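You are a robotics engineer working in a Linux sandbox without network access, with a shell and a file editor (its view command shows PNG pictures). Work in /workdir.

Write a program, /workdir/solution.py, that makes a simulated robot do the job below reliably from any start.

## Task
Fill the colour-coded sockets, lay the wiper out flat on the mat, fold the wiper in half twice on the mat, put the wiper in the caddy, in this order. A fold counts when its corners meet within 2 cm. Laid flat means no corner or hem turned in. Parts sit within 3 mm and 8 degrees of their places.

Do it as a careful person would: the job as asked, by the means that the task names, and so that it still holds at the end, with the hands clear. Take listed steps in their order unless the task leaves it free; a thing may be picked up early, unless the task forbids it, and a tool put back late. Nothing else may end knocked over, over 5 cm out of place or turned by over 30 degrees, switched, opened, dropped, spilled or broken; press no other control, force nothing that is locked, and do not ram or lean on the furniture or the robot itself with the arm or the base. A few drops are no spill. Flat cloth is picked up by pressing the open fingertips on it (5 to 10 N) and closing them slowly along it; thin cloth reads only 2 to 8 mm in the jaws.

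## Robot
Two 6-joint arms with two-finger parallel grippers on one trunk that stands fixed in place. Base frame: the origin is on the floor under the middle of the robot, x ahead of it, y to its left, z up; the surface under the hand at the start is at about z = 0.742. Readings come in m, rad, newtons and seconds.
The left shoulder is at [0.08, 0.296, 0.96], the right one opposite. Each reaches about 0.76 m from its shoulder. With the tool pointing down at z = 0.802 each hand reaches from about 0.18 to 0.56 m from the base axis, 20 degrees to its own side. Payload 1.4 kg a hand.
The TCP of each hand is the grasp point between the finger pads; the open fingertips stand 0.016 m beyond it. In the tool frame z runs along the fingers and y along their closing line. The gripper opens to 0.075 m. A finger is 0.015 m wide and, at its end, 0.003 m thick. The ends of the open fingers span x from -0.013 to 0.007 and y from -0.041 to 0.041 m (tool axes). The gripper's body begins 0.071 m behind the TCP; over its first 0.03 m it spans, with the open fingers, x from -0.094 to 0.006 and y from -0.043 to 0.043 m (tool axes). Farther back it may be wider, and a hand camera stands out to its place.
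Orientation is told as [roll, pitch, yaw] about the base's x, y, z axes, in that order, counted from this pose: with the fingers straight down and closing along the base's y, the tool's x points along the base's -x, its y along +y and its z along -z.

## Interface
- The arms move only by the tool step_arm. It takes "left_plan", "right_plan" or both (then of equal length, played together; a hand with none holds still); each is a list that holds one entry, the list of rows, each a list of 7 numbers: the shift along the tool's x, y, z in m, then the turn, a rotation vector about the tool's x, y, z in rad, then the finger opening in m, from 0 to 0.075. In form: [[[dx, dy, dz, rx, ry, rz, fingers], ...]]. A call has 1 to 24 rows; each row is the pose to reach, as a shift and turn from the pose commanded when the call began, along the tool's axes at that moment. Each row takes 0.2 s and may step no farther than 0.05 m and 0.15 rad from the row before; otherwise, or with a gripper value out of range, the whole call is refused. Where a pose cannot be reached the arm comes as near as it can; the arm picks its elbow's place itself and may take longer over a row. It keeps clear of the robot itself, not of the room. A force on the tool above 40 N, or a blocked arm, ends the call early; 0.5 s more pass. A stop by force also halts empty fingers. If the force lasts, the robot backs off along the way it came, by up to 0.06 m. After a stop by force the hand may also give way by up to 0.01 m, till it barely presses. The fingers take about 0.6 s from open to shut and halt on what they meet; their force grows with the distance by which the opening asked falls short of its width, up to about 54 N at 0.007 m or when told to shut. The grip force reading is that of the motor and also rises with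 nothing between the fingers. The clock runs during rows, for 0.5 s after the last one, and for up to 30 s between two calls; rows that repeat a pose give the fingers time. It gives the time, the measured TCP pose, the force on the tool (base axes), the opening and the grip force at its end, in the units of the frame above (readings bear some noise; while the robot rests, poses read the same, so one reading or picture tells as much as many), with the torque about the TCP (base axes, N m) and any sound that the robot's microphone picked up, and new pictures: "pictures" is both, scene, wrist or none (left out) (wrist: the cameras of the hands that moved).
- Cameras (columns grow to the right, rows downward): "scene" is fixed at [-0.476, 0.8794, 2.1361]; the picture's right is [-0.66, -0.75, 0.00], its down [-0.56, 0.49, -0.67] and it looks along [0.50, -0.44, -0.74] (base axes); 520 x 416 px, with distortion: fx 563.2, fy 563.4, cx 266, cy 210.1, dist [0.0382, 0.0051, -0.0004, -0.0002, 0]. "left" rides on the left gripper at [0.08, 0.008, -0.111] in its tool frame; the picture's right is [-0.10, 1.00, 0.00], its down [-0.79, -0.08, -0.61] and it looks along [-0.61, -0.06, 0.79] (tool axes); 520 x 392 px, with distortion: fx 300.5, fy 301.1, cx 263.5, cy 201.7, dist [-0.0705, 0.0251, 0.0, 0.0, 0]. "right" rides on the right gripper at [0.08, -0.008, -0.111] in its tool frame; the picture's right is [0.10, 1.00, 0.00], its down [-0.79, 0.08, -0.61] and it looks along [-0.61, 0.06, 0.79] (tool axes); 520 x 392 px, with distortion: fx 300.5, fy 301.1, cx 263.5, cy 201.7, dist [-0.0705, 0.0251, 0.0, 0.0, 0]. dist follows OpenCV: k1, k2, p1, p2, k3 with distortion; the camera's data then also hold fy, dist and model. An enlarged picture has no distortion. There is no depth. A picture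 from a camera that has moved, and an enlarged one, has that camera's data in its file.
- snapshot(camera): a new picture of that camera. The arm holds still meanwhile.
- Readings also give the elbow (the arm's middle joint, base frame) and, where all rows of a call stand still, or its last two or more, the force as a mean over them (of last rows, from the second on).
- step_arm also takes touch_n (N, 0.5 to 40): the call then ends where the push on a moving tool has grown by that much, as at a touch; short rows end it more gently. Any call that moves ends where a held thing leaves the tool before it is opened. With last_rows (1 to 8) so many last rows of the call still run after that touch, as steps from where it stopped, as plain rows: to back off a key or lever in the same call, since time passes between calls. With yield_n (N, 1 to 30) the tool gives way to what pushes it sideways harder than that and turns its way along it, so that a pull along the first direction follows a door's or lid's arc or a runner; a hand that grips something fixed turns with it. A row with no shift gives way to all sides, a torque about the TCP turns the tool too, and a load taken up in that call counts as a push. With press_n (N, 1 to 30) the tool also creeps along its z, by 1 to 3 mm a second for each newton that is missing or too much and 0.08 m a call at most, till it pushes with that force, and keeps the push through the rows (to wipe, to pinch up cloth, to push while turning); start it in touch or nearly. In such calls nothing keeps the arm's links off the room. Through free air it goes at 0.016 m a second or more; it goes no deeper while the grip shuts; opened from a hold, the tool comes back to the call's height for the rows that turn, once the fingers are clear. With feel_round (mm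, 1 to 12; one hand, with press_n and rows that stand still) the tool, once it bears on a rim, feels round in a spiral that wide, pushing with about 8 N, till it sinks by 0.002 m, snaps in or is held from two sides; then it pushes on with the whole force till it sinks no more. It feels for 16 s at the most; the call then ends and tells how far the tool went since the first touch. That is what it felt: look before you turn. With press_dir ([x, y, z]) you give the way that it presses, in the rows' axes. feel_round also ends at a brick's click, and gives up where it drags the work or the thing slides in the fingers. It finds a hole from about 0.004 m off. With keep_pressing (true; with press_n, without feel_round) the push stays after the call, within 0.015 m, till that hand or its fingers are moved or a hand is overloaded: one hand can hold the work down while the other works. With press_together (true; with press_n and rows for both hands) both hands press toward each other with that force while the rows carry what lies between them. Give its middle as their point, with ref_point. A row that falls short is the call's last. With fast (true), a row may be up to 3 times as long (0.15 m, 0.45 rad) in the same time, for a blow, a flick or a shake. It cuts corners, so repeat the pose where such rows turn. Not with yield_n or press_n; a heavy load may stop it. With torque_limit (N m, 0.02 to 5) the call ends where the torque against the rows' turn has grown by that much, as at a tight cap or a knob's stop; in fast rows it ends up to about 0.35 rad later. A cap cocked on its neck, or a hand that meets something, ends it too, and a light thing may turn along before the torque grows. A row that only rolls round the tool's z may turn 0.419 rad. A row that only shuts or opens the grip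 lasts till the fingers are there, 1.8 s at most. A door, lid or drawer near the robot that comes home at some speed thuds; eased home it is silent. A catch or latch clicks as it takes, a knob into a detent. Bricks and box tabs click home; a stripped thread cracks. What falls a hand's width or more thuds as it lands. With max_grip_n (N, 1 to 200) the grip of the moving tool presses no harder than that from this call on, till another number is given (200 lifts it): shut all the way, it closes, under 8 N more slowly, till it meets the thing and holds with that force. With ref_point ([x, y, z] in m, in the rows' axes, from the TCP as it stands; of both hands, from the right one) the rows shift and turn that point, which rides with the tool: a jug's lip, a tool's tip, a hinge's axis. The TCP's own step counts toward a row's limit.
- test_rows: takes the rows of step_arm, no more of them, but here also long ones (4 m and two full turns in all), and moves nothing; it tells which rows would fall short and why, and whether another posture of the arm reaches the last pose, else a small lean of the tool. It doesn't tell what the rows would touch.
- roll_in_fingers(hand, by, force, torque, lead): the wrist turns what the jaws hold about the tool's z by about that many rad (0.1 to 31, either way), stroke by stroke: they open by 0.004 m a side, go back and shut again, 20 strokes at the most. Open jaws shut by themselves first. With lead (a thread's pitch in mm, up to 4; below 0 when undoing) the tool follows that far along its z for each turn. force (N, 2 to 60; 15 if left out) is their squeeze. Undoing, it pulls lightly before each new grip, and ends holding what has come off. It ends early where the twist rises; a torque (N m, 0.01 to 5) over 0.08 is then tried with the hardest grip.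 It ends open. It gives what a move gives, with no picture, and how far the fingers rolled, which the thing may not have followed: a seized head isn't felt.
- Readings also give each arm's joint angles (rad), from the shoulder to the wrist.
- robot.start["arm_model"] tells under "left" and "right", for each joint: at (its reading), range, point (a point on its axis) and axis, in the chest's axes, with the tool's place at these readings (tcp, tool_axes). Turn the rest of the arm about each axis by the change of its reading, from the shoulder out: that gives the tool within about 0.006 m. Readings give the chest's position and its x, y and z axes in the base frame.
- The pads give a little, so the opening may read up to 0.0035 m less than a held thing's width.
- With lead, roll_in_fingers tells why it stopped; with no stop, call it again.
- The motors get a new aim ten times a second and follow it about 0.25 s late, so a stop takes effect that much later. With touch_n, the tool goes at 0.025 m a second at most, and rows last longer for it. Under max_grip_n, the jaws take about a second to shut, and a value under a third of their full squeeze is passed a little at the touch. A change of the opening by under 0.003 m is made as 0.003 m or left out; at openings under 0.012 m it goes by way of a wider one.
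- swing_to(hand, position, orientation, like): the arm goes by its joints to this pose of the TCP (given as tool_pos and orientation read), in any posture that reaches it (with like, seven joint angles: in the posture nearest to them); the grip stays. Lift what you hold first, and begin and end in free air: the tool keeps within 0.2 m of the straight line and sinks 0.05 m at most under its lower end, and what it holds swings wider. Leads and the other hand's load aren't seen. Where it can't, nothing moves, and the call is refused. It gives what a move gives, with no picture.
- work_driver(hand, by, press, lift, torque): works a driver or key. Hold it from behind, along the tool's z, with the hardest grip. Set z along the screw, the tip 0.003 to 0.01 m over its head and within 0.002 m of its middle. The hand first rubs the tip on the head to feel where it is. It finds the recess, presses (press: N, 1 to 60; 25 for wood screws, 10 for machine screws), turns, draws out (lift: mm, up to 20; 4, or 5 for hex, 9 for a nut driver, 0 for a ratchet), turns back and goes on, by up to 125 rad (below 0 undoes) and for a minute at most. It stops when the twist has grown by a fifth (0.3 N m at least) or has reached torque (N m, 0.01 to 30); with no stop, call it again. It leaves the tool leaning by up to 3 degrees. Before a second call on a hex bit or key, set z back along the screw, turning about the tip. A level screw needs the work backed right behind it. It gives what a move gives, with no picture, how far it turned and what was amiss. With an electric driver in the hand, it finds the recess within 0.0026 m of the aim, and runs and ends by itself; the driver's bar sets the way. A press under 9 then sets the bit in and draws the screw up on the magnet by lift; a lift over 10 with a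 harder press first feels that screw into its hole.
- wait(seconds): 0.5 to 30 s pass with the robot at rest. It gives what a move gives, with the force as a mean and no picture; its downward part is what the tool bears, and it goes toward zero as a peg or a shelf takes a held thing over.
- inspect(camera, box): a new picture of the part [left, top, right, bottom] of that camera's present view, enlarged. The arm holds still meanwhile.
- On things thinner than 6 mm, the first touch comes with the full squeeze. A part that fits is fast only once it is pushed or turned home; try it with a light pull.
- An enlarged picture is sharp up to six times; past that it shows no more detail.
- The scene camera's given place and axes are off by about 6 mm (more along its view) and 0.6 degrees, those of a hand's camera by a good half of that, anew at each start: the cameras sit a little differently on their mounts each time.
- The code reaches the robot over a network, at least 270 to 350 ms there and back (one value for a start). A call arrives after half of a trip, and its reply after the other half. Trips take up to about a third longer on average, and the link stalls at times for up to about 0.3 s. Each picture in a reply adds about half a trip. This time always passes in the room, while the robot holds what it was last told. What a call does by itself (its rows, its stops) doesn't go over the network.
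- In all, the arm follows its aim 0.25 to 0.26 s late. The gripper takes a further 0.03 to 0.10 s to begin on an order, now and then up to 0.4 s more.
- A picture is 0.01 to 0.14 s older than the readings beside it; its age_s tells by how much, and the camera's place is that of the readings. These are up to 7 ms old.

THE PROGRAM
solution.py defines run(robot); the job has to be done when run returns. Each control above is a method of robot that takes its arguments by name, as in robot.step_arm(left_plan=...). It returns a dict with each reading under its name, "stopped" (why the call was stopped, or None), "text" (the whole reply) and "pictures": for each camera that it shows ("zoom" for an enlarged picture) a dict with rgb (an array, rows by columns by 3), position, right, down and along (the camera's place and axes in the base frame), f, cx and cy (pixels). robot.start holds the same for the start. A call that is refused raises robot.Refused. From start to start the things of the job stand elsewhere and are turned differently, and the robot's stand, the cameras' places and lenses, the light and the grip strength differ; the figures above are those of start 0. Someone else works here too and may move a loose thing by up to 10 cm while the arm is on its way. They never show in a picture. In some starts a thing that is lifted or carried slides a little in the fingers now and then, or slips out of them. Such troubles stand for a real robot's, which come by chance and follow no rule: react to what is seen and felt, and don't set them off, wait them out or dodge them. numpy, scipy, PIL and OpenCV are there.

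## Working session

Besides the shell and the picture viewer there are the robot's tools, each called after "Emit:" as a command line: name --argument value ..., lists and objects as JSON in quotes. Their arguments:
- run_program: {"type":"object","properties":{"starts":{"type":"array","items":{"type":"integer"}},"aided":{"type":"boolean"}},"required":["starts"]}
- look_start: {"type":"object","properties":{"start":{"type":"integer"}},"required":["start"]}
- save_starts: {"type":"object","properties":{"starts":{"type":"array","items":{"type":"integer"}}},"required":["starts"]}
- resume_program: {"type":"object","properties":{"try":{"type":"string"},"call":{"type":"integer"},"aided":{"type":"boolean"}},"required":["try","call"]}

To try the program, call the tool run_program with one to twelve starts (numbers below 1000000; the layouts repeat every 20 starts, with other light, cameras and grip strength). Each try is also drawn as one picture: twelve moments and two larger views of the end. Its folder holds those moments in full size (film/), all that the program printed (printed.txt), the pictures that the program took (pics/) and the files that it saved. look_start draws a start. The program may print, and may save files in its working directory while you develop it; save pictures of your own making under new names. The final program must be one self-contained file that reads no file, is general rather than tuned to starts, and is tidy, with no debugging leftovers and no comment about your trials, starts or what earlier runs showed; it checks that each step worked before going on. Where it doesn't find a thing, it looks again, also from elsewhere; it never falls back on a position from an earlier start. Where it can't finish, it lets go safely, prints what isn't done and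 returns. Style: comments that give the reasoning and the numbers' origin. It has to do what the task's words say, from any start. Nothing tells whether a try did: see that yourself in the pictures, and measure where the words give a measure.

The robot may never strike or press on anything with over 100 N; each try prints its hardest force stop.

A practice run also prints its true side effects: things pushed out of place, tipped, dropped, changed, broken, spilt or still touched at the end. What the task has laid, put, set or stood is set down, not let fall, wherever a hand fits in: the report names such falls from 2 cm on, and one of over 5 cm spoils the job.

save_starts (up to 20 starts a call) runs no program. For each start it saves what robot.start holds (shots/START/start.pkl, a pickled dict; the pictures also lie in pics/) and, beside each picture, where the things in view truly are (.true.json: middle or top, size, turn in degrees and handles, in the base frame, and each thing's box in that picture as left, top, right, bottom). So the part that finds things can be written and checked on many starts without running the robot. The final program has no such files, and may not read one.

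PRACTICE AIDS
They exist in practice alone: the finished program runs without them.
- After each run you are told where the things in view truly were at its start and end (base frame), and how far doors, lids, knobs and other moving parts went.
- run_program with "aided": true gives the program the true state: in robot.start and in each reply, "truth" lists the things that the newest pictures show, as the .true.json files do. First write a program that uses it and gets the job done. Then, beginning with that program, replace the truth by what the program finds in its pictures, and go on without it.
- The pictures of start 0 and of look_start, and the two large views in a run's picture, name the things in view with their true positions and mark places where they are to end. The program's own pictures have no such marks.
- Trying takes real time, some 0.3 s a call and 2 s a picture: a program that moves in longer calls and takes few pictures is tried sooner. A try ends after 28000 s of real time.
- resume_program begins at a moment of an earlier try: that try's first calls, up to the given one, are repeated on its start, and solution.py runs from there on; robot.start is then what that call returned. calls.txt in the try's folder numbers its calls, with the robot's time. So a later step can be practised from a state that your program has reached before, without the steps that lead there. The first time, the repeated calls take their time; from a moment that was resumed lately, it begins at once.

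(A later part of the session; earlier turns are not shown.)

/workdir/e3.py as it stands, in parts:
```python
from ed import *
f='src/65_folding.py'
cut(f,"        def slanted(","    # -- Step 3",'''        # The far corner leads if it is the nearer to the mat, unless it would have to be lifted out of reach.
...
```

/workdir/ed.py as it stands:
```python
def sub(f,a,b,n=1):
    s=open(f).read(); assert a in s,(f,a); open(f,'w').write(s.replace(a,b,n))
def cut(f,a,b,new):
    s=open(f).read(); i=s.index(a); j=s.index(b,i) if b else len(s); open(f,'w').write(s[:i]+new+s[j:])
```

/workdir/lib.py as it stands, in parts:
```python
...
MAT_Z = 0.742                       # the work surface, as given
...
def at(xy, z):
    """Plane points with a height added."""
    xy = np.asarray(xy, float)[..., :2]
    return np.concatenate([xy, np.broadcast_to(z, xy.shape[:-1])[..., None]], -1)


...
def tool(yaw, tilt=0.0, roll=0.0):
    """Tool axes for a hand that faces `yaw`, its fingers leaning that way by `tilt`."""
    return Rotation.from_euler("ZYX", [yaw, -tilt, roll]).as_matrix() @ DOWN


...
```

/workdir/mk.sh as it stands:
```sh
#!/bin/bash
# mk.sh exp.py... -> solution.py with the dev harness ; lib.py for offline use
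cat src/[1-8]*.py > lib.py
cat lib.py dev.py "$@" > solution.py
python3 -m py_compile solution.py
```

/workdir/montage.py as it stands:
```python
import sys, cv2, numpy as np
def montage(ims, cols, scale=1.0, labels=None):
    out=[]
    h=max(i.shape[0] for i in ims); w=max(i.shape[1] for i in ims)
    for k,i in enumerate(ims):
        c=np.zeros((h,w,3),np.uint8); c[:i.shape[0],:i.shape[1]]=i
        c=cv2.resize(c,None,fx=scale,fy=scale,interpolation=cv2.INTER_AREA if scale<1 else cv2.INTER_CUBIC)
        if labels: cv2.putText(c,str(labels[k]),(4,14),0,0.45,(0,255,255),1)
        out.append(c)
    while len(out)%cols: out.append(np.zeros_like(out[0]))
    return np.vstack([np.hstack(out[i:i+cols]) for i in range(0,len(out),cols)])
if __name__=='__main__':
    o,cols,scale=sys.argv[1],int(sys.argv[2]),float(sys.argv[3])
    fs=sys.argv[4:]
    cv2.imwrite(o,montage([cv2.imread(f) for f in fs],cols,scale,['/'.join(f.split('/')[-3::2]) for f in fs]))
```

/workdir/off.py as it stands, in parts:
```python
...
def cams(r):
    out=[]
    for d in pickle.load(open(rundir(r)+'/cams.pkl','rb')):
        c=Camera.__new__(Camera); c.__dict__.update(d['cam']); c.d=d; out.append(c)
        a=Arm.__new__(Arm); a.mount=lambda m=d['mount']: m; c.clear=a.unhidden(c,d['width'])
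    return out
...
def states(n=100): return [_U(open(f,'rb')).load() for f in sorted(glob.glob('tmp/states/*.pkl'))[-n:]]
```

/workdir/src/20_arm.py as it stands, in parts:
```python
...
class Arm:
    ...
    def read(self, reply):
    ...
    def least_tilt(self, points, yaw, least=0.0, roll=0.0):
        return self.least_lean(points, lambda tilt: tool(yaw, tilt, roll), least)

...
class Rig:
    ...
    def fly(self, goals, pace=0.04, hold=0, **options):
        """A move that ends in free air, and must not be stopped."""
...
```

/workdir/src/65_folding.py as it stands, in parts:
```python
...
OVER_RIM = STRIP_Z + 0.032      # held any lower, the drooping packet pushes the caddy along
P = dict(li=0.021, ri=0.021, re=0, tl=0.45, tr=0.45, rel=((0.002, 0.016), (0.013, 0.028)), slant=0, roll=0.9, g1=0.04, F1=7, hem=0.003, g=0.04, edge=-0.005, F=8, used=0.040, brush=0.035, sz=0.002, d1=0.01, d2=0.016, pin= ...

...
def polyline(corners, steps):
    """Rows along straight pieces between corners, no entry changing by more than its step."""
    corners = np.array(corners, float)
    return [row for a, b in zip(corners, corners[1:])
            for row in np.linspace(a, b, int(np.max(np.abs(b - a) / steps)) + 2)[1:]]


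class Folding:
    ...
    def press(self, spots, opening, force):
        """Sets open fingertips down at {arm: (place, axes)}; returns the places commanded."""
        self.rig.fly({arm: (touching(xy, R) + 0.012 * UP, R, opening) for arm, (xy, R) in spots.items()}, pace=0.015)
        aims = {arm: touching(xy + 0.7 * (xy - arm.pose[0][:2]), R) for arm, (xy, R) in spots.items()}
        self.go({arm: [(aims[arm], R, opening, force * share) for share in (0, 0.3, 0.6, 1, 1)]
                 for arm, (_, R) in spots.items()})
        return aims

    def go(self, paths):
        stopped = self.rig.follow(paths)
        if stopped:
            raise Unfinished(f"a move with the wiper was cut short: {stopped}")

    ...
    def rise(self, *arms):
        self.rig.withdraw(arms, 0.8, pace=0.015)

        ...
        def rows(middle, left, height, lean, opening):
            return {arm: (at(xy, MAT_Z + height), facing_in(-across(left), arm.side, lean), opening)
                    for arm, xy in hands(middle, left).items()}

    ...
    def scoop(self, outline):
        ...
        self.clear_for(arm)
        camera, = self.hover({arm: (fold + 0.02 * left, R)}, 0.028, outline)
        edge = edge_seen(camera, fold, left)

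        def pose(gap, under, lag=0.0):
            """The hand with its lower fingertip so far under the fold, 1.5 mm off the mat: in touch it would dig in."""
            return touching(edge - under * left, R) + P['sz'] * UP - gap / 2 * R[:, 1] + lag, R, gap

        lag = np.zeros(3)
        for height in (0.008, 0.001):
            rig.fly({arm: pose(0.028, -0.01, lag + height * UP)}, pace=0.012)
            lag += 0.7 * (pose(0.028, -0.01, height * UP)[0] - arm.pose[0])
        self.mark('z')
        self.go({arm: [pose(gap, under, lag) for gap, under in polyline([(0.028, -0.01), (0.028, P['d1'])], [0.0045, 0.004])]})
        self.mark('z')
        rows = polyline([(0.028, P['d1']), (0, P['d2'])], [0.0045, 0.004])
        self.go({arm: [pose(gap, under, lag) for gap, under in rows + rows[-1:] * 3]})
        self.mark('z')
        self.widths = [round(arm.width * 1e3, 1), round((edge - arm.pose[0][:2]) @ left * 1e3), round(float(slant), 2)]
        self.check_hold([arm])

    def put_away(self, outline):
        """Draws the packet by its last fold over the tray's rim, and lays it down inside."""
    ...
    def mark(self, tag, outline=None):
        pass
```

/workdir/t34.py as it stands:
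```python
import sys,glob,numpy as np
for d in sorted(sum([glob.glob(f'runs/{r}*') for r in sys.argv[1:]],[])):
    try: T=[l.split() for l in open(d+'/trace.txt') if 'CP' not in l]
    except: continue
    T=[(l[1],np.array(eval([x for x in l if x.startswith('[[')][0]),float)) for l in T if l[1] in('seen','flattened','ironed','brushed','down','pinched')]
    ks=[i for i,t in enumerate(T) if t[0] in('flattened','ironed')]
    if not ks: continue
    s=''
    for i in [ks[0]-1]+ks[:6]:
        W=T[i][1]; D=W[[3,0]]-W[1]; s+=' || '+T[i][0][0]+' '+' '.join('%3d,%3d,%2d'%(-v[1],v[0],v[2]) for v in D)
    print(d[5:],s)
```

Emit:
run_program --starts '[20,21,24,25,28,29,31,32,37,35,30,38]' --aided true

```text
start 20: the program ran to its end; ended at 541 s after 353 calls; force stops 0; side effects: none; picture: runs/160_start20/film.png
truly, at the start (base frame, m): oil dropper middle [0.234, 0.334, 0.782], turned 131.0 degrees; tip brush middle [0.233, 0.413, 0.776], turned 118.0 degrees; green gauge middle [0.215, 0.179, 0.773], turned -56.0 degrees; red gauge middle [0.249, 0.243, 0.773], turned -59.0 degrees; wax stick middle [0.323, 0.478, 0.771], turned -139.0 degrees; wiper middle [0.451, -0.362, 0.742], its own corners [[0.273, -0.248, 0.744], [0.298, -0.513, 0.742], [0.635, -0.481, 0.741], [0.603, -0.205, 0.743]], 99% lying open; mat top [0.42, -0.07, 0.742], turned -90.0 degrees; caddy top [0.488, 0.275, 0.744], turned -90.0 degrees; caddy middle [0.46, 0.275, 0.752], turned -90.0 degrees
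truly, at the end (base frame, m): oil dropper middle [0.328, 0.355, 0.786], turned 168.0 degrees; tip brush middle [0.328, 0.315, 0.78], turned 138.0 degrees; green gauge middle [0.328, 0.274, 0.776], turned -36.0 degrees; red gauge middle [0.328, 0.234, 0.776], turned -29.0 degrees; wax stick middle [0.328, 0.194, 0.774], turned -146.0 degrees; wiper middle [0.476, 0.282, 0.748], its own corners [[0.55, 0.216, 0.758], [0.553, 0.217, 0.745], [0.555, 0.217, 0.746], [0.553, 0.212, 0.756]], 26% lying open; mat top [0.42, -0.07, 0.742], turned -90.0 degrees; caddy top [0.488, 0.275, 0.744], turned -90.0 degrees; caddy middle [0.46, 0.275, 0.752], turned -90.0 degrees
F8 F3 even2 even2 S9 S8 S8 [3.9,4.2] lean0.07 P22(1,2,2|-2,-2,17|-6,-10,18) P21 P14(1,2,2|8,-2,9|4,-7,12) P14 [4.5,18,0.0] in 0.15 0.00 0.00 cad0 P13(-0,2,1|5,0,11|1,-3,13)

start 21: the program ran to its end; ended at 559 s after 363 calls; force stops 0; side effects: none; picture: runs/160_start21/film.png
truly, at the start (base frame, m): oil dropper middle [0.465, 0.4, 0.782], turned 36.0 degrees; tip brush middle [0.326, 0.24, 0.776], turned -17.0 degrees; green gauge middle [0.323, 0.188, 0.773], turned 18.0 degrees; red gauge middle [0.337, 0.142, 0.773], turned 11.0 degrees; wax stick middle [0.364, 0.359, 0.771], turned 67.0 degrees; wiper middle [0.492, -0.408, 0.742], its own corners [[0.289, -0.349, 0.742], [0.388, -0.596, 0.742], [0.702, -0.47, 0.741], [0.594, -0.214, 0.743]], 99% lying open; mat top [0.52, -0.12, 0.742], turned -90.0 degrees; caddy top [0.588, 0.225, 0.744], turned -90.0 degrees; caddy middle [0.56, 0.225, 0.752], turned -90.0 degrees
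truly, at the end (base frame, m): oil dropper middle [0.428, 0.304, 0.786], turned 65.0 degrees; tip brush middle [0.428, 0.264, 0.78], turned 0.0 degrees; green gauge middle [0.428, 0.225, 0.776], turned 73.0 degrees; red gauge middle [0.428, 0.184, 0.776], turned 73.0 degrees; wax stick middle [0.428, 0.144, 0.774], turned 61.0 degrees; wiper middle [0.565, 0.228, 0.748], its own corners [[0.641, 0.164, 0.757], [0.643, 0.162, 0.745], [0.646, 0.161, 0.747], [0.644, 0.163, 0.756]], 25% lying open; mat top [0.52, -0.12, 0.742], turned -90.0 degrees; caddy top [0.588, 0.225, 0.744], turned -90.0 degrees; caddy middle [0.56, 0.225, 0.752], turned -90.0 degrees
truly, parts that move: spares box lid flap turns from 90 (shut) to 0 (open) degrees: 0 at the start, 0 to 0 on the way, 0 at the end
F8 F2 F3 even2 even2 S7 S7 [3.9,3.9] lean0.30 P26(1,1,2|-8,-3,17|-15,-11,19) P24(1,2,2|-7,-3,17|-12,-10,18) P13(2,1,2|2,-2,11|-0,-6,11) P13 [3.9,19,0.22] in 0.14 0.30 0.17 cad0 P12(1,3,2|-1,1,11|-2,-2,12)

start 24: the program ran to its end; ended at 835 s after 523 calls; force stops 0; side effects: none; picture: runs/160_start24/film.png
truly, at the start (base frame, m): oil dropper middle [0.35, 0.219, 0.782], turned -93.0 degrees; tip brush middle [0.422, 0.38, 0.776], turned -21.0 degrees; green gauge middle [0.35, 0.3, 0.773], turned 33.0 degrees; red gauge middle [0.313, 0.163, 0.773], turned -167.0 degrees; wax stick middle [0.316, 0.419, 0.771], turned 86.0 degrees; wiper middle [0.536, -0.504, 0.741], its own corners [[0.338, -0.429, 0.742], [0.418, -0.684, 0.742], [0.74, -0.582, 0.741], [0.652, -0.319, 0.743]], 99% lying open; mat top [0.52, -0.12, 0.742], turned -90.0 degrees; caddy top [0.588, 0.225, 0.744], turned -90.0 degrees; caddy middle [0.56, 0.225, 0.752], turned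 -90.0 degrees
truly, at the end (base frame, m): oil dropper middle [0.429, 0.305, 0.786], turned -64.0 degrees; tip brush middle [0.428, 0.264, 0.78], turned 142.0 degrees; green gauge middle [0.428, 0.224, 0.776], turned 10.0 degrees; red gauge middle [0.428, 0.184, 0.776], turned -163.0 degrees; wax stick middle [0.428, 0.144, 0.774], turned 81.0 degrees; wiper middle [0.554, 0.214, 0.747], its own corners [[0.629, 0.153, 0.755], [0.615, 0.129, 0.745], [0.617, 0.129, 0.747], [0.62, 0.134, 0.758]], 27% lying open; mat top [0.52, -0.12, 0.742], turned -90.0 degrees; caddy top [0.588, 0.225, 0.744], turned -90.0 degrees; caddy middle [0.56, 0.225, 0.752], turned -90.0 degrees
trying again: the tip brush won't go into its socket
trying again: the tip brush is no longer where it was
trying again: the tip brush is no longer where it was
trying again: the tip brush is no longer where it was
F8 F2 F2 F3 even2 even1 S9 S9 [3.9,6.4] lean0.30 P25(2,3,2|-10,2,18|-14,-6,19) P23(1,3,2|-9,1,18|-11,-6,19) P13(1,3,2|0,2,12|-1,-3,13) P13 [3.2,19,0.07] in 0.13 0.22 0.10 cad0 P23(1,2,2|-3,4,13|-20,7,10) P30(-0,2,2|-6,4,13|-26,10,10)

start 25: the program ran to its end; ended at 661 s after 434 calls; force stops 0; side effects: none; picture: runs/160_start25/film.png
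truly, at the start (base frame, m): oil dropper middle [0.352, 0.379, 0.782], turned -99.0 degrees; tip brush middle [0.363, 0.277, 0.776], turned -134.0 degrees; green gauge middle [0.36, 0.222, 0.773], turned -116.0 degrees; red gauge middle [0.427, 0.397, 0.773], turned 33.0 degrees; wax stick middle [0.338, 0.131, 0.771], turned -56.0 degrees; wiper middle [0.518, -0.472, 0.742], its own corners [[0.388, -0.305, 0.745], [0.323, -0.563, 0.742], [0.651, -0.646, 0.741], [0.714, -0.375, 0.741]], 99% lying open; mat top [0.52, -0.12, 0.742], turned -90.0 degrees; caddy top [0.588, 0.225, 0.744], turned -90.0 degrees; caddy middle [0.56, 0.225, 0.752], turned -90.0 degrees
truly, at the end (base frame, m): oil dropper middle [0.428, 0.304, 0.786], turned -71.0 degrees; tip brush middle [0.429, 0.264, 0.78], turned -116.0 degrees; green gauge middle [0.427, 0.225, 0.776], turned -73.0 degrees; red gauge middle [0.429, 0.184, 0.776], turned 65.0 degrees; wax stick middle [0.427, 0.144, 0.774], turned -62.0 degrees; wiper middle [0.561, 0.223, 0.748], its own corners [[0.632, 0.153, 0.757], [0.636, 0.152, 0.745], [0.638, 0.152, 0.747], [0.634, 0.152, 0.756]], 26% lying open; mat top [0.52, -0.12, 0.742], turned -90.0 degrees; caddy top [0.588, 0.225, 0.744], turned -90.0 degrees; caddy middle [0.56, 0.225, 0.752], turned -90.0 degrees
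F8 F2 F3 F5 even4 even2 S8 S8 S7 [3.7,3.7] lean0.30 P25(2,1,2|-3,-4,19|-9,-12,20) P24 P14(1,1,1|7,-2,10|6,-6,11) P14 [4.8,20,0.22] in 0.14 0.30 0.17 cad0 P13(-0,2,2|0,-2,11|-1,-4,12)

start 28: the program ran to its end; ended at 976 s after 569 calls; force stops 0; side effects: none; picture: runs/160_start28/film.png
truly, at the start (base frame, m): oil dropper middle [0.349, 0.432, 0.782], turned 120.0 degrees; tip brush middle [0.327, 0.147, 0.776], turned -83.0 degrees; green gauge middle [0.431, 0.418, 0.773], turned 163.0 degrees; red gauge middle [0.324, 0.371, 0.773], turned 39.0 degrees; wax stick middle [0.345, 0.293, 0.771], turned -27.0 degrees; wiper middle [0.506, -0.387, 0.742], its own corners [[0.34, -0.255, 0.744], [0.339, -0.522, 0.742], [0.676, -0.524, 0.741], [0.674, -0.246, 0.743]], 99% lying open; mat top [0.52, -0.12, 0.742], turned -90.0 degrees; caddy top [0.588, 0.225, 0.744], turned -90.0 degrees; spares box lid flap middle [0.49, 0.805, 0.741], turned to 0.0 degrees (shut 90.0, open 0.0); spares box right lid wing middle [0.369, 0.904, 0.741], turned to 0.0 degrees (shut 90.0, open 0.0); caddy middle [0.56, 0.225, 0.752], turned -90.0 degrees
truly, at the end (base frame, m): oil dropper middle [0.429, 0.304, 0.786], turned 150.0 degrees; tip brush middle [0.429, 0.264, 0.78], turned -64.0 degrees; green gauge middle [0.427, 0.225, 0.776], turned 148.0 degrees; red gauge middle [0.428, 0.184, 0.776], turned 92.0 degrees; wax stick middle [0.428, 0.144, 0.774], turned -32.0 degrees; wiper middle [0.549, 0.22, 0.749], its own corners [[0.619, 0.16, 0.76], [0.62, 0.136, 0.745], [0.62, 0.142, 0.747], [0.617, 0.15, 0.758]], 26% lying open; mat top [0.52, -0.12, 0.742], turned -90.0 degrees; caddy top [0.588, 0.225, 0.744], turned -90.0 degrees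; caddy middle [0.56, 0.225, 0.752], turned -90.0 degrees
truly, parts that move: spares box lid flap turns from 90 (shut) to 0 (open) degrees: 0 at the start, 0 to 0 on the way, 0 at the end; spares box right lid wing turns from 90 (shut) to 0 (open) degrees: 0 at the start, 0 to 0 on the way, 0 at the end
trying again: the left hand has no hold on the wiper
trying again: the left hand has no hold on the wiper
trying again: the left hand has no hold on the wiper
trying again: the left hand has no hold on the wiper
trying again: the left hand has no hold on the wiper
trying again: the left hand has no hold on the wiper
trying again: the left hand has no hold on the wiper
trying again: the left hand has no hold on the wiper
trying again: the left hand has no hold on the wiper
trying again: the left hand has no hold on the wiper
F8 F3 even3 even1 S8 S7 [4.0,3.9] lean0.38 P28(1,2,2|-11,-4,20|-17,-11,20) P28 P18(2,2,2|-1,-3,13|-5,-8,15) P17 cad0 P18 cad0 P17 cad0 P18 P18 cad0 P18 cad0 P18 cad0 P18 P18 cad0 P18 cad0 P18 cad0 P18 cad0 P18 P18 [3.2,22,0.3] in 0.13 0.30 0.17 cad0 P28(-6,-1,2|-13,-5,13|-24,-4,15)

start 29: the program ran to its end; ended at 575 s after 378 calls; force stops 0; side effects: none; picture: runs/160_start29/film.png
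truly, at the start (base frame, m): oil dropper middle [0.262, 0.407, 0.782], turned 38.0 degrees; tip brush middle [0.276, 0.184, 0.776], turned 167.0 degrees; green gauge middle [0.277, 0.276, 0.773], turned 56.0 degrees; red gauge middle [0.284, 0.132, 0.773], turned 52.0 degrees; wax stick middle [0.342, 0.405, 0.771], turned -91.0 degrees; wiper middle [0.468, -0.446, 0.742], its own corners [[0.275, -0.359, 0.742], [0.339, -0.618, 0.742], [0.667, -0.537, 0.741], [0.595, -0.268, 0.743]], 99% lying open; mat top [0.47, -0.12, 0.742], turned -90.0 degrees; caddy top [0.538, 0.225, 0.744], turned -90.0 degrees; caddy middle [0.51, 0.225, 0.752], turned -90.0 degrees
truly, at the end (base frame, m): oil dropper middle [0.378, 0.305, 0.786], turned 67.0 degrees; tip brush middle [0.378, 0.264, 0.78], turned -174.0 degrees; green gauge middle [0.378, 0.224, 0.776], turned 76.0 degrees; red gauge middle [0.378, 0.184, 0.776], turned 138.0 degrees; wax stick middle [0.378, 0.144, 0.774], turned -96.0 degrees; wiper middle [0.504, 0.226, 0.748], its own corners [[0.578, 0.158, 0.756], [0.58, 0.157, 0.745], [0.582, 0.157, 0.747], [0.58, 0.156, 0.755]], 26% lying open; mat top [0.47, -0.12, 0.742], turned -90.0 degrees; caddy top [0.538, 0.225, 0.744], turned -90.0 degrees; caddy middle [0.51, 0.225, 0.752], turned -90.0 degrees
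truly, parts that move: spares box lid flap turns from 90 (shut) to 0 (open) degrees: 0 at the start, 0 to 0 on the way, 0 at the end
F7 F2 F2 F4 even3 even1 S9 S8 S8 [4.0,4.0] lean0.15 P23(1,2,2|-6,-1,17|-10,-9,19) P22(2,1,2|-4,-3,17|-7,-9,19) P12(2,2,2|5,-0,10|2,-5,11) P12 [4.0,18,0.0] in 0.13 0.07 0.00 cad0 P11(-0,2,2|1,0,10|-1,-2,11)

start 31: the program ran to its end; ended at 672 s after 384 calls; force stops 0; side effects: none; picture: runs/160_start31/film.png
truly, at the start (base frame, m): oil dropper middle [0.296, 0.458, 0.782], turned 135.0 degrees; tip brush middle [0.296, 0.29, 0.776], turned 40.0 degrees; green gauge middle [0.285, 0.353, 0.773], turned -71.0 degrees; red gauge middle [0.377, 0.485, 0.773], turned -61.0 degrees; wax stick middle [0.456, 0.438, 0.771], turned -56.0 degrees; wiper middle [0.389, -0.453, 0.741], its own corners [[0.229, -0.315, 0.742], [0.217, -0.582, 0.74], [0.554, -0.597, 0.741], [0.561, -0.319, 0.741]], 99% lying open; mat top [0.47, -0.07, 0.742], turned -90.0 degrees; caddy top [0.538, 0.275, 0.744], turned -90.0 degrees; caddy middle [0.51, 0.275, 0.752], turned -90.0 degrees
truly, at the end (base frame, m): oil dropper middle [0.377, 0.355, 0.786], turned 130.0 degrees; tip brush middle [0.378, 0.315, 0.78], turned 70.0 degrees; green gauge middle [0.378, 0.274, 0.776], turned -94.0 degrees; red gauge middle [0.377, 0.234, 0.776], turned -32.0 degrees; wax stick middle [0.377, 0.194, 0.774], turned -62.0 degrees; wiper middle [0.389, -0.453, 0.741], its own corners [[0.229, -0.315, 0.742], [0.217, -0.582, 0.74], [0.554, -0.597, 0.741], [0.561, -0.319, 0.741]], 99% lying open; mat top [0.47, -0.07, 0.742], turned -90.0 degrees; caddy top [0.538, 0.275, 0.744], turned -90.0 degrees; caddy middle [0.51, 0.275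, 0.752], turned -90.0 degrees
truly, parts that move: spares box lid flap turns from 90 (shut) to 0 (open) degrees: 0 at the start, 0 to 0 on the way, 0 at the end
trying again: the tip brush doesn't show in its socket
trying again: the tip brush is nowhere to be seen
trying again: the tip brush is nowhere to be seen
trying again: the tip brush is nowhere to be seen
trying again: the tip brush is nowhere to be seen
trying again: the tip brush is nowhere to be seen
trying again: the tip brush is nowhere to be seen
trying again: the tip brush is nowhere to be seen
trying again: the tip brush is nowhere to be seen
trying again: the tip brush is nowhere to be seen
FAILED not in their sockets: tip brush

start 32: the program ran to its end; ended at 627 s after 412 calls; force stops 0; side effects: none; picture: runs/160_start32/film.png
truly, at the start (base frame, m): oil dropper middle [0.37, 0.428, 0.782], turned -7.0 degrees; tip brush middle [0.31, 0.383, 0.776], turned -170.0 degrees; green gauge middle [0.318, 0.448, 0.773], turned -103.0 degrees; red gauge middle [0.246, 0.38, 0.773], turned 104.0 degrees; wax stick middle [0.295, 0.314, 0.771], turned -47.0 degrees; wiper middle [0.513, -0.455, 0.741], its own corners [[0.334, -0.343, 0.742], [0.362, -0.609, 0.742], [0.698, -0.572, 0.741], [0.663, -0.296, 0.741]], 99% lying open; mat top [0.47, -0.07, 0.742], turned -90.0 degrees; caddy top [0.538, 0.275, 0.744], turned -90.0 degrees; caddy middle [0.51, 0.275, 0.752], turned -90.0 degrees
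truly, at the end (base frame, m): oil dropper middle [0.378, 0.354, 0.786], turned 21.0 degrees; tip brush middle [0.377, 0.315, 0.78], turned -142.0 degrees; green gauge middle [0.378, 0.274, 0.776], turned -71.0 degrees; red gauge middle [0.378, 0.234, 0.776], turned 145.0 degrees; wax stick middle [0.378, 0.195, 0.774], turned -41.0 degrees; wiper middle [0.507, 0.277, 0.748], its own corners [[0.584, 0.213, 0.759], [0.585, 0.209, 0.745], [0.587, 0.209, 0.747], [0.586, 0.211, 0.758]], 26% lying open; mat top [0.47, -0.07, 0.742], turned -90.0 degrees; caddy top [0.538, 0.275, 0.744], turned -90.0 degrees; caddy middle [0.51, 0.275, 0.752], turned -90.0 degrees
truly, parts that move: spares box lid flap turns from 90 (shut) to 0 (open) degrees: 0 at the start, 0 to 0 on the way, 0 at the end
F8 F3 F7 F7 F8 even1 even2 S8 S8 S9 [4.0,3.6] lean0.15 P29(-1,3,2|-12,2,18|-20,-6,20) P27(0,2,2|-10,0,17|-17,-7,20) P14(0,2,2|-1,0,12|-3,-5,13) P14 [4.7,19,0.0] in 0.13 0.07 0.00 cad0 P15(-0,2,2|-2,1,13|-4,-1,14)

start 37: the program ran to its end; ended at 592 s after 385 calls; force stops 0; side effects: none; picture: runs/160_start37/film.png
truly, at the start (base frame, m): oil dropper middle [0.29, 0.194, 0.782], turned 59.0 degrees; tip brush middle [0.414, 0.497, 0.776], turned -77.0 degrees; green gauge middle [0.292, 0.372, 0.773], turned -7.0 degrees; red gauge middle [0.49, 0.452, 0.773], turned -22.0 degrees; wax stick middle [0.254, 0.414, 0.771], turned 46.0 degrees; wiper middle [0.43, -0.436, 0.741], its own corners [[0.224, -0.386, 0.742], [0.335, -0.629, 0.742], [0.642, -0.489, 0.741], [0.522, -0.238, 0.743]], 99% lying open; mat top [0.47, -0.07, 0.742], turned -90.0 degrees; caddy top [0.538, 0.275, 0.744], turned -90.0 degrees; caddy middle [0.51, 0.275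, 0.752], turned -90.0 degrees
truly, at the end (base frame, m): oil dropper middle [0.379, 0.354, 0.786], turned 89.0 degrees; tip brush middle [0.377, 0.314, 0.78], turned -61.0 degrees; green gauge middle [0.378, 0.274, 0.776], turned -21.0 degrees; red gauge middle [0.378, 0.234, 0.776], turned -4.0 degrees; wax stick middle [0.378, 0.194, 0.774], turned 40.0 degrees; wiper middle [0.508, 0.274, 0.748], its own corners [[0.586, 0.213, 0.758], [0.585, 0.209, 0.745], [0.588, 0.209, 0.746], [0.586, 0.209, 0.76]], 25% lying open; mat top [0.47, -0.07, 0.742], turned -90.0 degrees; caddy top [0.538, 0.275, 0.744], turned -90.0 degrees; caddy middle [0.51, 0.275, 0.752], turned -90.0 degrees
F8 F2 F2 F4 even3 even1 S7 S8 S7 [4.2,3.9] lean0.00 P24(-1,5,1|-0,1,19|-16,-1,18) P22(-0,4,1|1,1,18|-13,-1,18) P17(0,3,1|7,1,15|1,-0,13) P17 [3.9,20,0.0] in 0.13 0.00 0.00 cad0 P15(-0,3,1|-0,1,15|-4,1,13)

start 35: the program ran to its end; ended at 564 s after 363 calls; force stops 0; side effects: none; picture: runs/160_start35/film.png
truly, at the start (base frame, m): oil dropper middle [0.399, 0.428, 0.782], turned 24.0 degrees; tip brush middle [0.332, 0.428, 0.776], turned -46.0 degrees; green gauge middle [0.31, 0.304, 0.773], turned -88.0 degrees; red gauge middle [0.305, 0.19, 0.773], turned -80.0 degrees; wax stick middle [0.262, 0.303, 0.771], turned 6.0 degrees; wiper middle [0.42, -0.393, 0.742], its own corners [[0.221, -0.321, 0.742], [0.305, -0.575, 0.742], [0.626, -0.468, 0.741], [0.533, -0.206, 0.743]], 99% lying open; mat top [0.47, -0.07, 0.742], turned -90.0 degrees; caddy top [0.538, 0.275, 0.744], turned -90.0 degrees; caddy middle [0.51, 0.275, 0.752], turned -90.0 degrees
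truly, at the end (base frame, m): oil dropper middle [0.378, 0.354, 0.786], turned 52.0 degrees; tip brush middle [0.379, 0.315, 0.78], turned -13.0 degrees; green gauge middle [0.378, 0.275, 0.776], turned -111.0 degrees; red gauge middle [0.378, 0.235, 0.776], turned -51.0 degrees; wax stick middle [0.377, 0.195, 0.774], turned 24.0 degrees; wiper middle [0.517, 0.263, 0.748], its own corners [[0.598, 0.201, 0.754], [0.594, 0.199, 0.745], [0.597, 0.199, 0.747], [0.599, 0.197, 0.754]], 26% lying open; mat top [0.47, -0.07, 0.742], turned -90.0 degrees; caddy top [0.538, 0.275, 0.744], turned -90.0 degrees; caddy middle [0.51, 0.275, 0.752], turned -90.0 degrees
truly, parts that move: spares box lid flap turns from 90 (shut) to 0 (open) degrees: 0 at the start, 0 to 0 on the way, 0 at the end
F8 F2 F3 even2 even1 S8 S7 S7 [3.6,4.0] lean0.07 P17(-0,4,1|5,3,16|0,-1,16) P17 P16(-1,3,1|13,4,9|9,1,9) P17 [3.2,18,0.0] in 0.14 0.07 0.00 cad0 P10(0,3,2|2,5,9|-2,4,9)

start 30: the program ran to its end; ended at 584 s after 376 calls; force stops 0; side effects: none; picture: runs/160_start30/film.png
truly, at the start (base frame, m): oil dropper middle [0.346, 0.283, 0.782], turned 48.0 degrees; tip brush middle [0.376, 0.43, 0.776], turned 112.0 degrees; green gauge middle [0.365, 0.346, 0.773], turned -150.0 degrees; red gauge middle [0.318, 0.193, 0.773], turned -92.0 degrees; wax stick middle [0.323, 0.389, 0.771], turned -105.0 degrees; wiper middle [0.448, -0.496, 0.741], its own corners [[0.249, -0.444, 0.72], [0.351, -0.688, 0.742], [0.66, -0.551, 0.741], [0.542, -0.299, 0.743]], 99% lying open; mat top [0.52, -0.12, 0.742], turned -90.0 degrees; caddy top [0.588, 0.225, 0.744], turned -90.0 degrees; caddy middle [0.56, 0.225, 0.752], turned -90.0 degrees
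truly, at the end (base frame, m): oil dropper middle [0.428, 0.305, 0.786], turned 75.0 degrees; tip brush middle [0.428, 0.264, 0.78], turned 141.0 degrees; green gauge middle [0.428, 0.224, 0.776], turned -164.0 degrees; red gauge middle [0.428, 0.184, 0.776], turned -63.0 degrees; wax stick middle [0.428, 0.144, 0.774], turned -111.0 degrees; wiper middle [0.556, 0.225, 0.748], its own corners [[0.634, 0.166, 0.759], [0.636, 0.162, 0.745], [0.639, 0.162, 0.747], [0.634, 0.16, 0.759]], 26% lying open; mat top [0.52, -0.12, 0.742], turned -90.0 degrees; caddy top [0.588, 0.225, 0.744], turned -90.0 degrees; caddy middle [0.56, 0.225, 0.752], turned -90.0 degrees
truly, parts that move: spares box lid flap turns from 90 (shut) to 0 (open) degrees: 0 at the start, 0 to 0 on the way, 0 at the end
F8 F2 F2 F3 even2 even1 S9 S8 S8 [3.8,4.3] lean0.38 P35(0,3,2|-3,-5,19|-29,-6,17) P32(1,3,2|-2,-5,19|-26,-6,17) P16(1,2,2|4,-4,15|-3,-5,13) P16 [3.9,18,0.15] in 0.13 0.30 0.17 cad0 P15(-0,3,2|2,-2,14|-4,-2,14)

start 38: the program ran to its end; ended at 1064 s after 644 calls; force stops 0; side effects: none; picture: runs/160_start38/film.png
truly, at the start (base frame, m): oil dropper middle [0.517, 0.487, 0.782], turned 81.0 degrees; tip brush middle [0.409, 0.236, 0.776], turned 48.0 degrees; green gauge middle [0.445, 0.529, 0.773], turned 105.0 degrees; red gauge middle [0.455, 0.569, 0.773], turned 98.0 degrees; wax stick middle [0.373, 0.411, 0.771], turned -160.0 degrees; wiper middle [0.511, -0.372, 0.741], its own corners [[0.396, -0.195, 0.744], [0.309, -0.448, 0.739], [0.629, -0.556, 0.741], [0.714, -0.291, 0.741]], 99% lying open; mat top [0.57, -0.02, 0.742], turned -90.0 degrees; caddy top [0.638, 0.325, 0.744], turned -90.0 degrees
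truly, at the end (base frame, m): oil dropper middle [0.478, 0.406, 0.786], turned 179.0 degrees; tip brush middle [0.479, 0.365, 0.78], turned 76.0 degrees; green gauge middle [0.479, 0.325, 0.776], turned 84.0 degrees; red gauge middle [0.479, 0.284, 0.776], turned 58.0 degrees; wax stick middle [0.478, 0.244, 0.774], turned -166.0 degrees; wiper middle [0.613, 0.326, 0.75], its own corners [[0.7, 0.359, 0.749], [0.674, 0.222, 0.76], [0.682, 0.229, 0.748], [0.672, 0.243, 0.76]], 34% lying open; mat top [0.57, -0.02, 0.742], turned -90.0 degrees; caddy top [0.638, 0.325, 0.744], turned -90.0 degrees; caddy middle [0.61, 0.325, 0.752], turned -90.0 degrees; leaflet middle [0.919, 0.06, 0.873], turned -90.0 degrees
truly, parts that move: spares box lid flap turns from 90 (shut) to 0 (open) degrees: 0 at the start, 0 to 0 on the way, 0 at the end
trying again: the left hand has no hold on the wiper
FAILED the wiper's moves don't lead to the goal
F8 F2 F4 F4 even3 even2 S9 S7 S8 [4.0,4.3] lean0.38 P26(1,2,2|-9,-3,19|-14,-12,19) P26 P16(1,2,2|2,-3,12|-5,-9,13) P17 cad0 P16 [1.8,19,0.22] in 0.13 0.38 0.33 cad0 P57(-1,1,1|-9,-9,6|-53,12,-14) ? ? ? ? ? ? ? ? ? ? ? ? ? ? ? ? ?
```

```bash
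cd /workdir; python3 t34.py 160; python3 t35.py s,0,2 160
```

```text
160_start20  || s  -1, -3,17  -4,-11,18 || i   7, -2,11   4,-10,13 || f   8,  0, 9   5, -6,12 || i   7, -1, 9   4, -7,12 || f   8, -2, 9   4, -7,12
160_start21  || s  -7, -3,17 -12,-10,18 || i   0, -2,13  -4, -9,15 || f   3, -2,11   1, -7,11 || i   2, -1,11   0, -6,11 || f   2, -2,11   0, -6,11
160_start24  || s  -9,  1,18 -11, -6,19 || i  -2,  2,14  -5, -5,15 || f  -1,  2,12  -1, -4,13 || i   0,  2,12  -1, -3,13 || f   0,  2,12  -1, -3,13
160_start25  || s  -4, -4,19  -7,-11,20 || i   6, -2,12   4, -9,14 || f   7, -1,10   8, -7,11 || i   8, -1,10   8, -7,11 || f   7, -2,10   6, -6,11
160_start28  || s  -9, -5,19 -15,-11,20 || i  -1, -4,14  -5,-10,15 || f  -1, -4,13  -4, -9,15 || i  -1, -3,13  -5, -8,15 || f  -1, -3,13  -5, -8,15
160_start29  || s  -4, -3,17  -7, -9,19 || i   3, -2,13   0, -9,14 || f   5, -1,10   4, -6,11 || i   5, -1,10   2, -5,11 || f   5,  0,10   2, -5,11
160_start30  || s  -2, -5,19 -26, -7,17 || i   3, -3,15  -6, -5,16 || f   3, -3,15  -3, -4,13 || i   4, -3,15  -4, -4,13 || f   4, -4,15  -3, -5,13
160_start32  || s -10,  0,17 -17, -7,20 || i  -3,  0,14  -8, -7,15 || f  -1,  0,12  -2, -6,13 || i  -2,  1,12  -3, -4,13 || f  -1,  0,12  -3, -5,13
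160_start35  || s   5,  3,16   0, -2,16 || i  11,  4,12   8,  0,11 || f  13,  5, 9   9,  1, 8 || i  13,  5, 9   9,  1, 9 || f  13,  4, 9   9,  1, 9
160_start37  || s   1,  1,18 -13, -1,18 || i   6,  2,15  -2,  0,14 || f   7,  2,15   2,  0,13 || i   7,  2,15   1,  1,13 || f   7,  1,15   1,  0,13
160_start38  || s  -8, -4,18 -13,-12,19 || i  -1, -4,15  -5,-11,15 || f   2, -2,12  -4, -9,13 || i   2, -2,12  -4, -9,13 || f   2, -3,12  -4, -9,13
```

```bash
cd /workdir; for s in 28 38 24 21 25; do echo == $s; grep -n -E "scooped| in |CP" runs/160_start$s/trace.txt | awk '{if($0~/CP/) c=$3; else print c, $0}' | cut -c1-170 | head -4; done; cat > t43.py <<'E'
from off import *
from montage import montage
ims=[];lab=[]
for d in sorted(sum([glob.glob(f'runs/{r}*') for r in sys.argv[1:]],[])):
    C=[c for c in cams(d) if not c.d['zoom'] and c.d['arm']=='left' and .025<c.d['width']<.031 and .79<c.d['pose'][0][2]<.81 and abs(c.d['pose'][1][2,1])>.5]
    for c in C[:1]+C[1:][-1:]:
        ims.append(np.ascontiguousarray(c.rgb[20:290,80:440,::-1])); lab.append(d[5:]+' %d'%c.d['n'])
cv2.imwrite('tmp/a.png',montage(ims,4,0.85,lab))
E
python3 t43.py 160
```

```text
== 28
539 54:552 scooped t948 [[648,-192,16],[653,-203,1],[655,-205,3],[649,-200,14]] top23 w3.2,74.5
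539 55:555 in 0.13 0.30 0.17 t957 [[627,146,17],[631,130,3],[630,138,5],[626,143,16]] top30 w3.0,74.5
== 38
396 36:408 scooped t688 [[675,-88,12],[679,-98,1],[681,-99,3],[676,-99,14]] top24 w1.8,74.9
396 37:411 in 0.13 0.38 0.33 t697 [[671,271,14],[659,218,27],[660,219,28],[650,227,34]] top38 w1.8,74.9
== 24
482 32:495 scooped t790 [[637,-189,12],[640,-195,1],[643,-197,3],[642,-195,14]] top23 w3.2,75.0
482 33:498 in 0.13 0.22 0.10 t799 [[625,145,14],[615,127,3],[617,126,5],[619,128,16]] top36 w3.2,75.0
== 21
333 30:346 scooped t532 [[643,-192,12],[648,-192,1],[650,-193,3],[647,-194,12]] top21 w3.9,74.5
333 31:349 in 0.14 0.30 0.17 t541 [[639,166,15],[641,164,3],[643,163,5],[642,165,14]] top33 w3.9,74.5
== 25
405 34:417 scooped t633 [[635,-192,12],[642,-185,1],[643,-187,2],[639,-193,11]] top22 w4.8,75.1
405 35:420 in 0.14 0.30 0.17 t643 [[624,155,15],[629,154,3],[631,154,5],[627,154,14]] top40 w5.1,75.1
```

View /workdir/tmp/a.png

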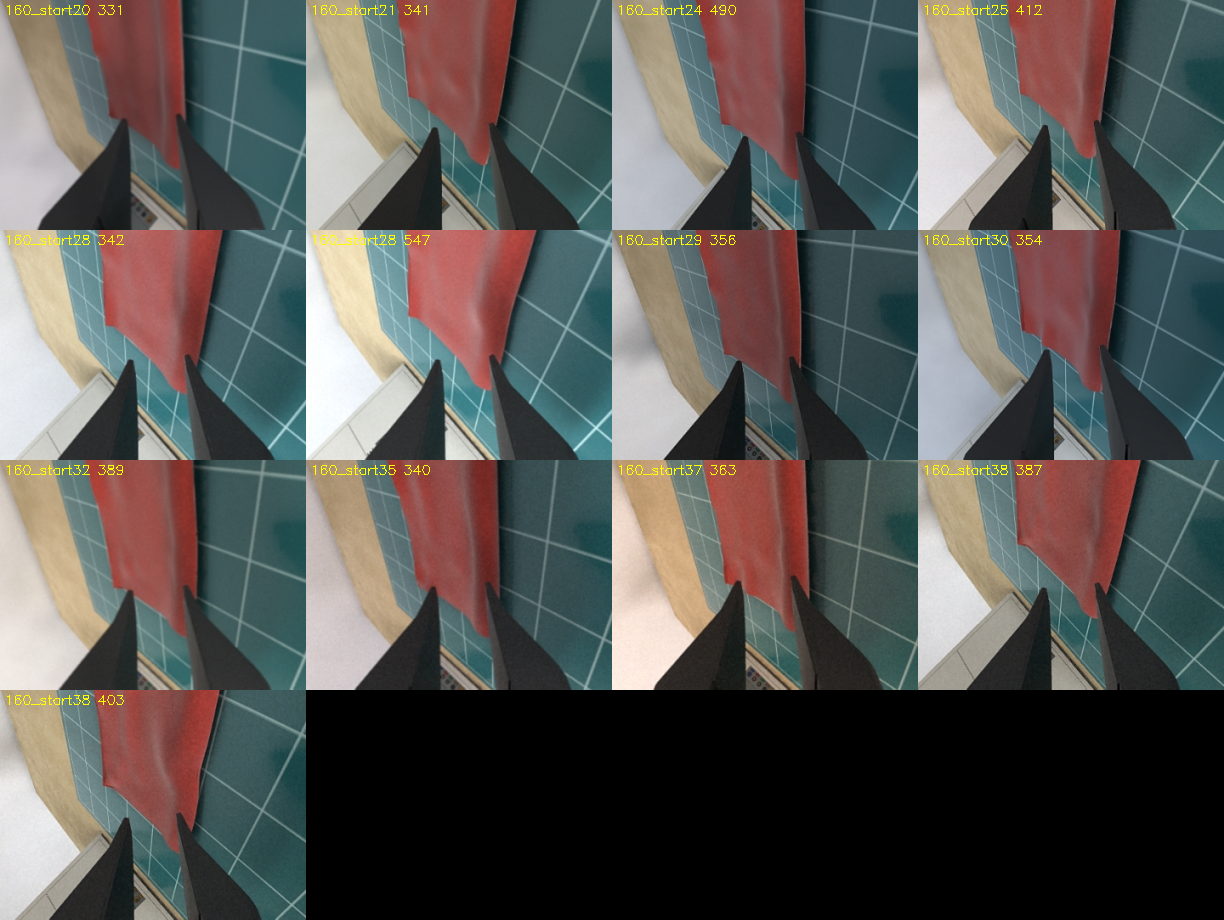

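```bash
cd /workdir; cat > t44.py <<'E'
from off import *
S=states(600)
for d in sorted(sum([glob.glob(f'runs/{r}*') for r in sys.argv[1:]],[])):
    CC=cams(d)
    C=[c for c in CC if not c.d['zoom'] and c.d['arm']=='left' and .025<c.d['width']<.031 and .79<c.d['pose'][0][2]<.81 and abs(c.d['pose'][1][2,1])>.5]
    if not C: continue
    rig=[s for s in S if abs(s[0].mat-C[0].d['mat']).max()<1e-6][-1][0]; L=pickle.load(open(d+'/log.pkl','rb')); a=rig.left
    base=CC[-1].d['n']-max(i for i,l in enumerate(L) if l[0] in('snapshot','inspect') and l[1]['camera']!='scene')
    T=[(int(l.split()[0]),np.array(eval([x for x in l.split() if x.startswith('[[')][0]),float)) for l in open(d+'/trace.txt') if 'CP' not in l]
    for c in C[:2]:
        n=c.d['n']; s=''
        for k in range(n-3,n+6):
            o=L[k-base][2]
            if 'left_tool_pos' not in o: continue
            a.read(o); p,R=a.pose
            if k>n and L[k-base][0]=='step_arm' and k<n+5:
                t=p+a.width/2*R[:,1]; s+=' | y%.0f z%.1f w%.1f f%s'%(t[1]*1e3,(t[2]-MAT_Z)*1e3,a.width*1e3,np.round(a.force[1:]).astype(int))
        W0=[W for m,W in T if m<n][-1]; W1=[W for m,W in T if m>n][0]
        print(d[5:],n,'x%.3f'%p[0],s,'roll%.2f'%np.arcsin(R[2,1]),'tilt%.3f'%R[2,0],'moved',(W1-W0)[[1,0],1],'e',np.round(np.degrees(a.errors[3:6]),1))
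E
python3 t44.py 160
```

```text
160_start20 331 x0.481  | y-12 z14.4 w28.0 f[ 0 -1] | y-12 z4.1 w28.0 f[1 0] | y-32 z4.0 w28.0 f[0 1] | y-40 z6.4 w4.5 f[2 2] roll-0.90 tilt-0.005 moved [-2. -2.] e [-0.4  0.8 -0.6]
160_start21 341 x0.567  | y-50 z12.2 w28.1 f[1 0] | y-51 z7.4 w28.1 f[2 1] | y-71 z3.0 w28.1 f[1 0] | y-79 z6.8 w3.9 f[0 1] roll-0.92 tilt-0.017 moved [-1. -1.] e [ 0.1 -0.4 -2.4]
160_start24 490 x0.557  | y-53 z12.8 w28.1 f[2 1] | y-55 z4.9 w28.1 f[ 0 -1] | y-76 z4.4 w28.1 f[1 1] | y-84 z7.7 w3.2 f[0 0] roll-0.92 tilt-0.005 moved [-1.  4.] e [3.  1.6 1.1]
160_start25 412 x0.561  | y-50 z14.3 w27.5 f[2 2] | y-54 z4.9 w27.5 f[0 0] | y-74 z4.6 w27.5 f[0 1] | y-82 z4.7 w4.8 f[-1  0] roll-0.91 tilt-0.012 moved [-1. -1.] e [-0.3 -0.3 -0.4]
160_start28 342 x0.568  | y-55 z14.7 w28.2 f[2 1] | y-57 z6.7 w28.2 f[0 0] | y-76 z2.7 w28.2 f[1 1] | y-85 z6.4 w0.0 f[1 0] roll-0.91 tilt-0.011 moved [-12. -11.] e [-2.7 -0.   2.3]
160_start28 360 x0.568  | y-62 z14.4 w27.0 f[0 1] | y-64 z6.7 w27.0 f[-1  1] | y-86 z4.3 w27.0 f[1 0] | y-93 z5.8 w0.0 f[1 2] roll-0.91 tilt-0.012 moved [-7. -8.] e [-2.7 -0.   2.3]
160_start29 356 x0.508  | y-51 z12.8 w28.1 f[0 1] | y-54 z5.5 w28.1 f[0 1] | y-72 z3.5 w28.1 f[2 2] | y-80 z6.6 w4.0 f[0 1] roll-0.91 tilt-0.009 moved [-1. -1.] e [-1.6  1.6  1.5]
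160_start30 354 x0.556  | y-50 z13.4 w28.1 f[2 0] | y-51 z6.5 w28.1 f[2 1] | y-71 z3.5 w28.1 f[ 0 -1] | y-78 z6.8 w3.9 f[0 1] roll-0.91 tilt-0.011 moved [0. 0.] e [-1.5 -0.3  2.8]
160_start32 389 x0.492  | y-1 z13.1 w28.1 f[0 1] | y-1 z5.3 w28.1 f[1 2] | y-22 z3.4 w28.1 f[ 0 -1] | y-30 z6.0 w4.7 f[1 2] roll-0.90 tilt-0.005 moved [-1. -1.] e [-4.  -1.8  0.5]
160_start35 340 x0.525  | y3 z14.3 w28.4 f[0 0] | y2 z5.1 w28.4 f[1 1] | y-16 z4.3 w28.4 f[1 1] | y-26 z9.0 w3.2 f[1 2] roll-0.91 tilt-0.007 moved [-9. -4.] e [-3.3  1.1  0.6]
160_start37 363 x0.513  | y-9 z13.5 w28.0 f[1 1] | y-9 z4.1 w28.0 f[-1  2] | y-31 z3.9 w28.0 f[1 0] | y-39 z9.1 w3.9 f[0 2] roll-0.92 tilt-0.008 moved [-7. -7.] e [-2.1  0.9 -0.7]
160_start38 387 x0.592  | y47 z15.2 w27.4 f[1 2] | y47 z8.1 w27.4 f[-2  0] | y27 z3.5 w27.4 f[1 1] | y19 z5.1 w0.0 f[1 1] roll-0.92 tilt-0.011 moved [-8. -9.] e [-0.2  1.4  1. ]
160_start38 403 x0.592  | y40 z14.9 w27.0 f[1 1] | y39 z4.3 w27.0 f[1 1] | y19 z4.7 w27.0 f[1 1] | y11 z9.4 w1.8 f[0 2] roll-0.92 tilt-0.020 moved [2. 8.] e [-0.2  1.4  1. ]
```

```bash
cd /workdir; cat > e.py <<'E'
from ed import *
sub('src/65_folding.py','''        lag = np.zeros(3)
        for height in (0.008, 0.001):''','''        if P['hold']:
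            spot = fold - P['hold'] * left
            pin = tool(yaw, rig.right.least_tilt([at(spot, z) for z in (MAT_Z, 0.8)], yaw, roll=0.3), 0.3)
            rig.fly({rig.right: (at(spot - 0.03 * left, 0.81), pin, 0.012)})
            self.press({rig.right: (spot, pin)}, 0.012, 4)
        lag = np.zeros(3)
        for height in (0.008, 0.001):''')
sub('src/65_folding.py','''        rows = polyline([(0.028, P['d1']), (0, P['d2'])], [0.0045, 0.004])
        self.go({arm: [pose(gap, under, lag) for gap, under in rows + rows[-1:] * 3]})
        self.mark('z')
''','''        rows = polyline([(0.028, P['d1']), (0, P['d2'])], [0.0045, 0.004])
        for part in (rows[:3], rows[3:5], rows[5:] + rows[-1:] * 3) if P.get('pics') else (rows + rows[-1:] * 3,):
            self.go({arm: [pose(gap, under, lag) for gap, under in part]})
            self.mark('z')
        if P['hold']:
            self.rise(rig.right)
''')
sub('src/65_folding.py',"pin=0.033","pin=0.033, hold=0")
E
python3 e.py; cat x7.py t33.py; for s in 28 38 24; do grep -A1 CP runs/160_start$s/trace.txt | grep -v '^--' | awk '/CP/{c=$3} /folds2/{printf "%s ", c}'; echo; done;  echo "[dict(pics=1),dict(pics=1,hold=.1),dict(pics=1,hold=.1,d1=.018,d2=.026),dict(pics=1,d1=.018,d2=.026)]" > tmp/vars; echo 0 > tmp/variant; ./mk.sh cdev.py x7.py
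```

```text
VERBOSE=0
def experiment(tap):
    rig=begin(tap); P.update(eval(open('/workdir/tmp/vars').read())[variant()]); rig.fold.doubts=0
    pa=Folding.put_away
    def once(self,o):
        pa(self,o); o=self.survey(); self.mark('seen',o); raise SystemExit('')
    Folding.put_away=once
    try: rig.fold.run()
    except (SystemExit,Unfinished) as e: print(e,*SUM)
from off import *
from montage import montage
C=[(r,c) for r in sys.argv[3:] for c in cams(r) if c.d['zoom']]
cv2.imwrite('tmp/a.png',montage([np.ascontiguousarray(c.rgb[...,::-1]) for r,c in C],int(sys.argv[1]),float(sys.argv[2]),[f"{r} {c.d['n']} w{c.d['width']*1e3:.1f}" for r,c in C]))
269 281 318 335 351 369 387 401 416 434 450 462 477 493 511 527 539 559 
312 324 362 379 396 415 
416 428 465 482 502 519 
```

Emit:
resume_program --try "160_start28" --call 335 --aided true

```text
start 28: the program ran to its end; ended at 1005 s after 279 calls; force stops 0; side effects: none; picture: runs/161_start28/film.png
truly, at the start (base frame, m): oil dropper middle [0.349, 0.432, 0.782], turned 120.0 degrees; tip brush middle [0.327, 0.147, 0.776], turned -83.0 degrees; green gauge middle [0.431, 0.418, 0.773], turned 163.0 degrees; red gauge middle [0.324, 0.371, 0.773], turned 39.0 degrees; wax stick middle [0.345, 0.293, 0.771], turned -27.0 degrees; wiper middle [0.506, -0.387, 0.742], its own corners [[0.34, -0.255, 0.744], [0.339, -0.522, 0.742], [0.676, -0.524, 0.741], [0.674, -0.246, 0.743]], 99% lying open; mat top [0.52, -0.12, 0.742], turned -90.0 degrees; caddy top [0.588, 0.225, 0.744], turned -90.0 degrees; spares box lid flap middle [0.49, 0.805, 0.741], turned to 0.0 degrees (shut 90.0, open 0.0); spares box right lid wing middle [0.369, 0.904, 0.741], turned to 0.0 degrees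 (shut 90.0, open 0.0); caddy middle [0.56, 0.225, 0.752], turned -90.0 degrees
truly, at the end (base frame, m): oil dropper middle [0.429, 0.304, 0.786], turned 150.0 degrees; tip brush middle [0.429, 0.264, 0.78], turned -64.0 degrees; green gauge middle [0.427, 0.225, 0.776], turned 148.0 degrees; wiper middle [0.539, 0.196, 0.751], its own corners [[0.601, 0.148, 0.758], [0.6, 0.112, 0.778], [0.602, 0.114, 0.78], [0.588, 0.126, 0.764]], 27% lying open; mat top [0.52, -0.12, 0.742], turned -90.0 degrees; caddy top [0.588, 0.225, 0.744], turned -90.0 degrees; caddy middle [0.56, 0.225, 0.752], turned -90.0 degrees
truly, parts that move: spares box lid flap turns from 90 (shut) to 0 (open) degrees: 0 at the start, 0 to 0 on the way, 0 at the end; spares box right lid wing turns from 90 (shut) to 0 (open) degrees: 0 at the start, 0 to 0 on the way, 0 at the end
variant 0
trying again: the left hand has no hold on the wiper
trying again: the left hand has no hold on the wiper
trying again: the left hand has no hold on the wiper
trying again: the left hand has no hold on the wiper
trying again: the left hand has no hold on the wiper
trying again: the left hand has no hold on the wiper
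trying again: the left hand has no hold on the wiper
trying again: the left hand has no hold on the wiper
trying again: the left hand has no hold on the wiper
 P17(2,2,2|-1,-3,13|-5,-7,15) cad0 P18 cad0 P18 cad0 P18 P18 cad0 P18 cad0 P18 cad0 P18 cad0 P17 cad0 P17 cad0 P17 [1.8,21,0.22] in 0.13 0.30 0.17 cad0 ?
```

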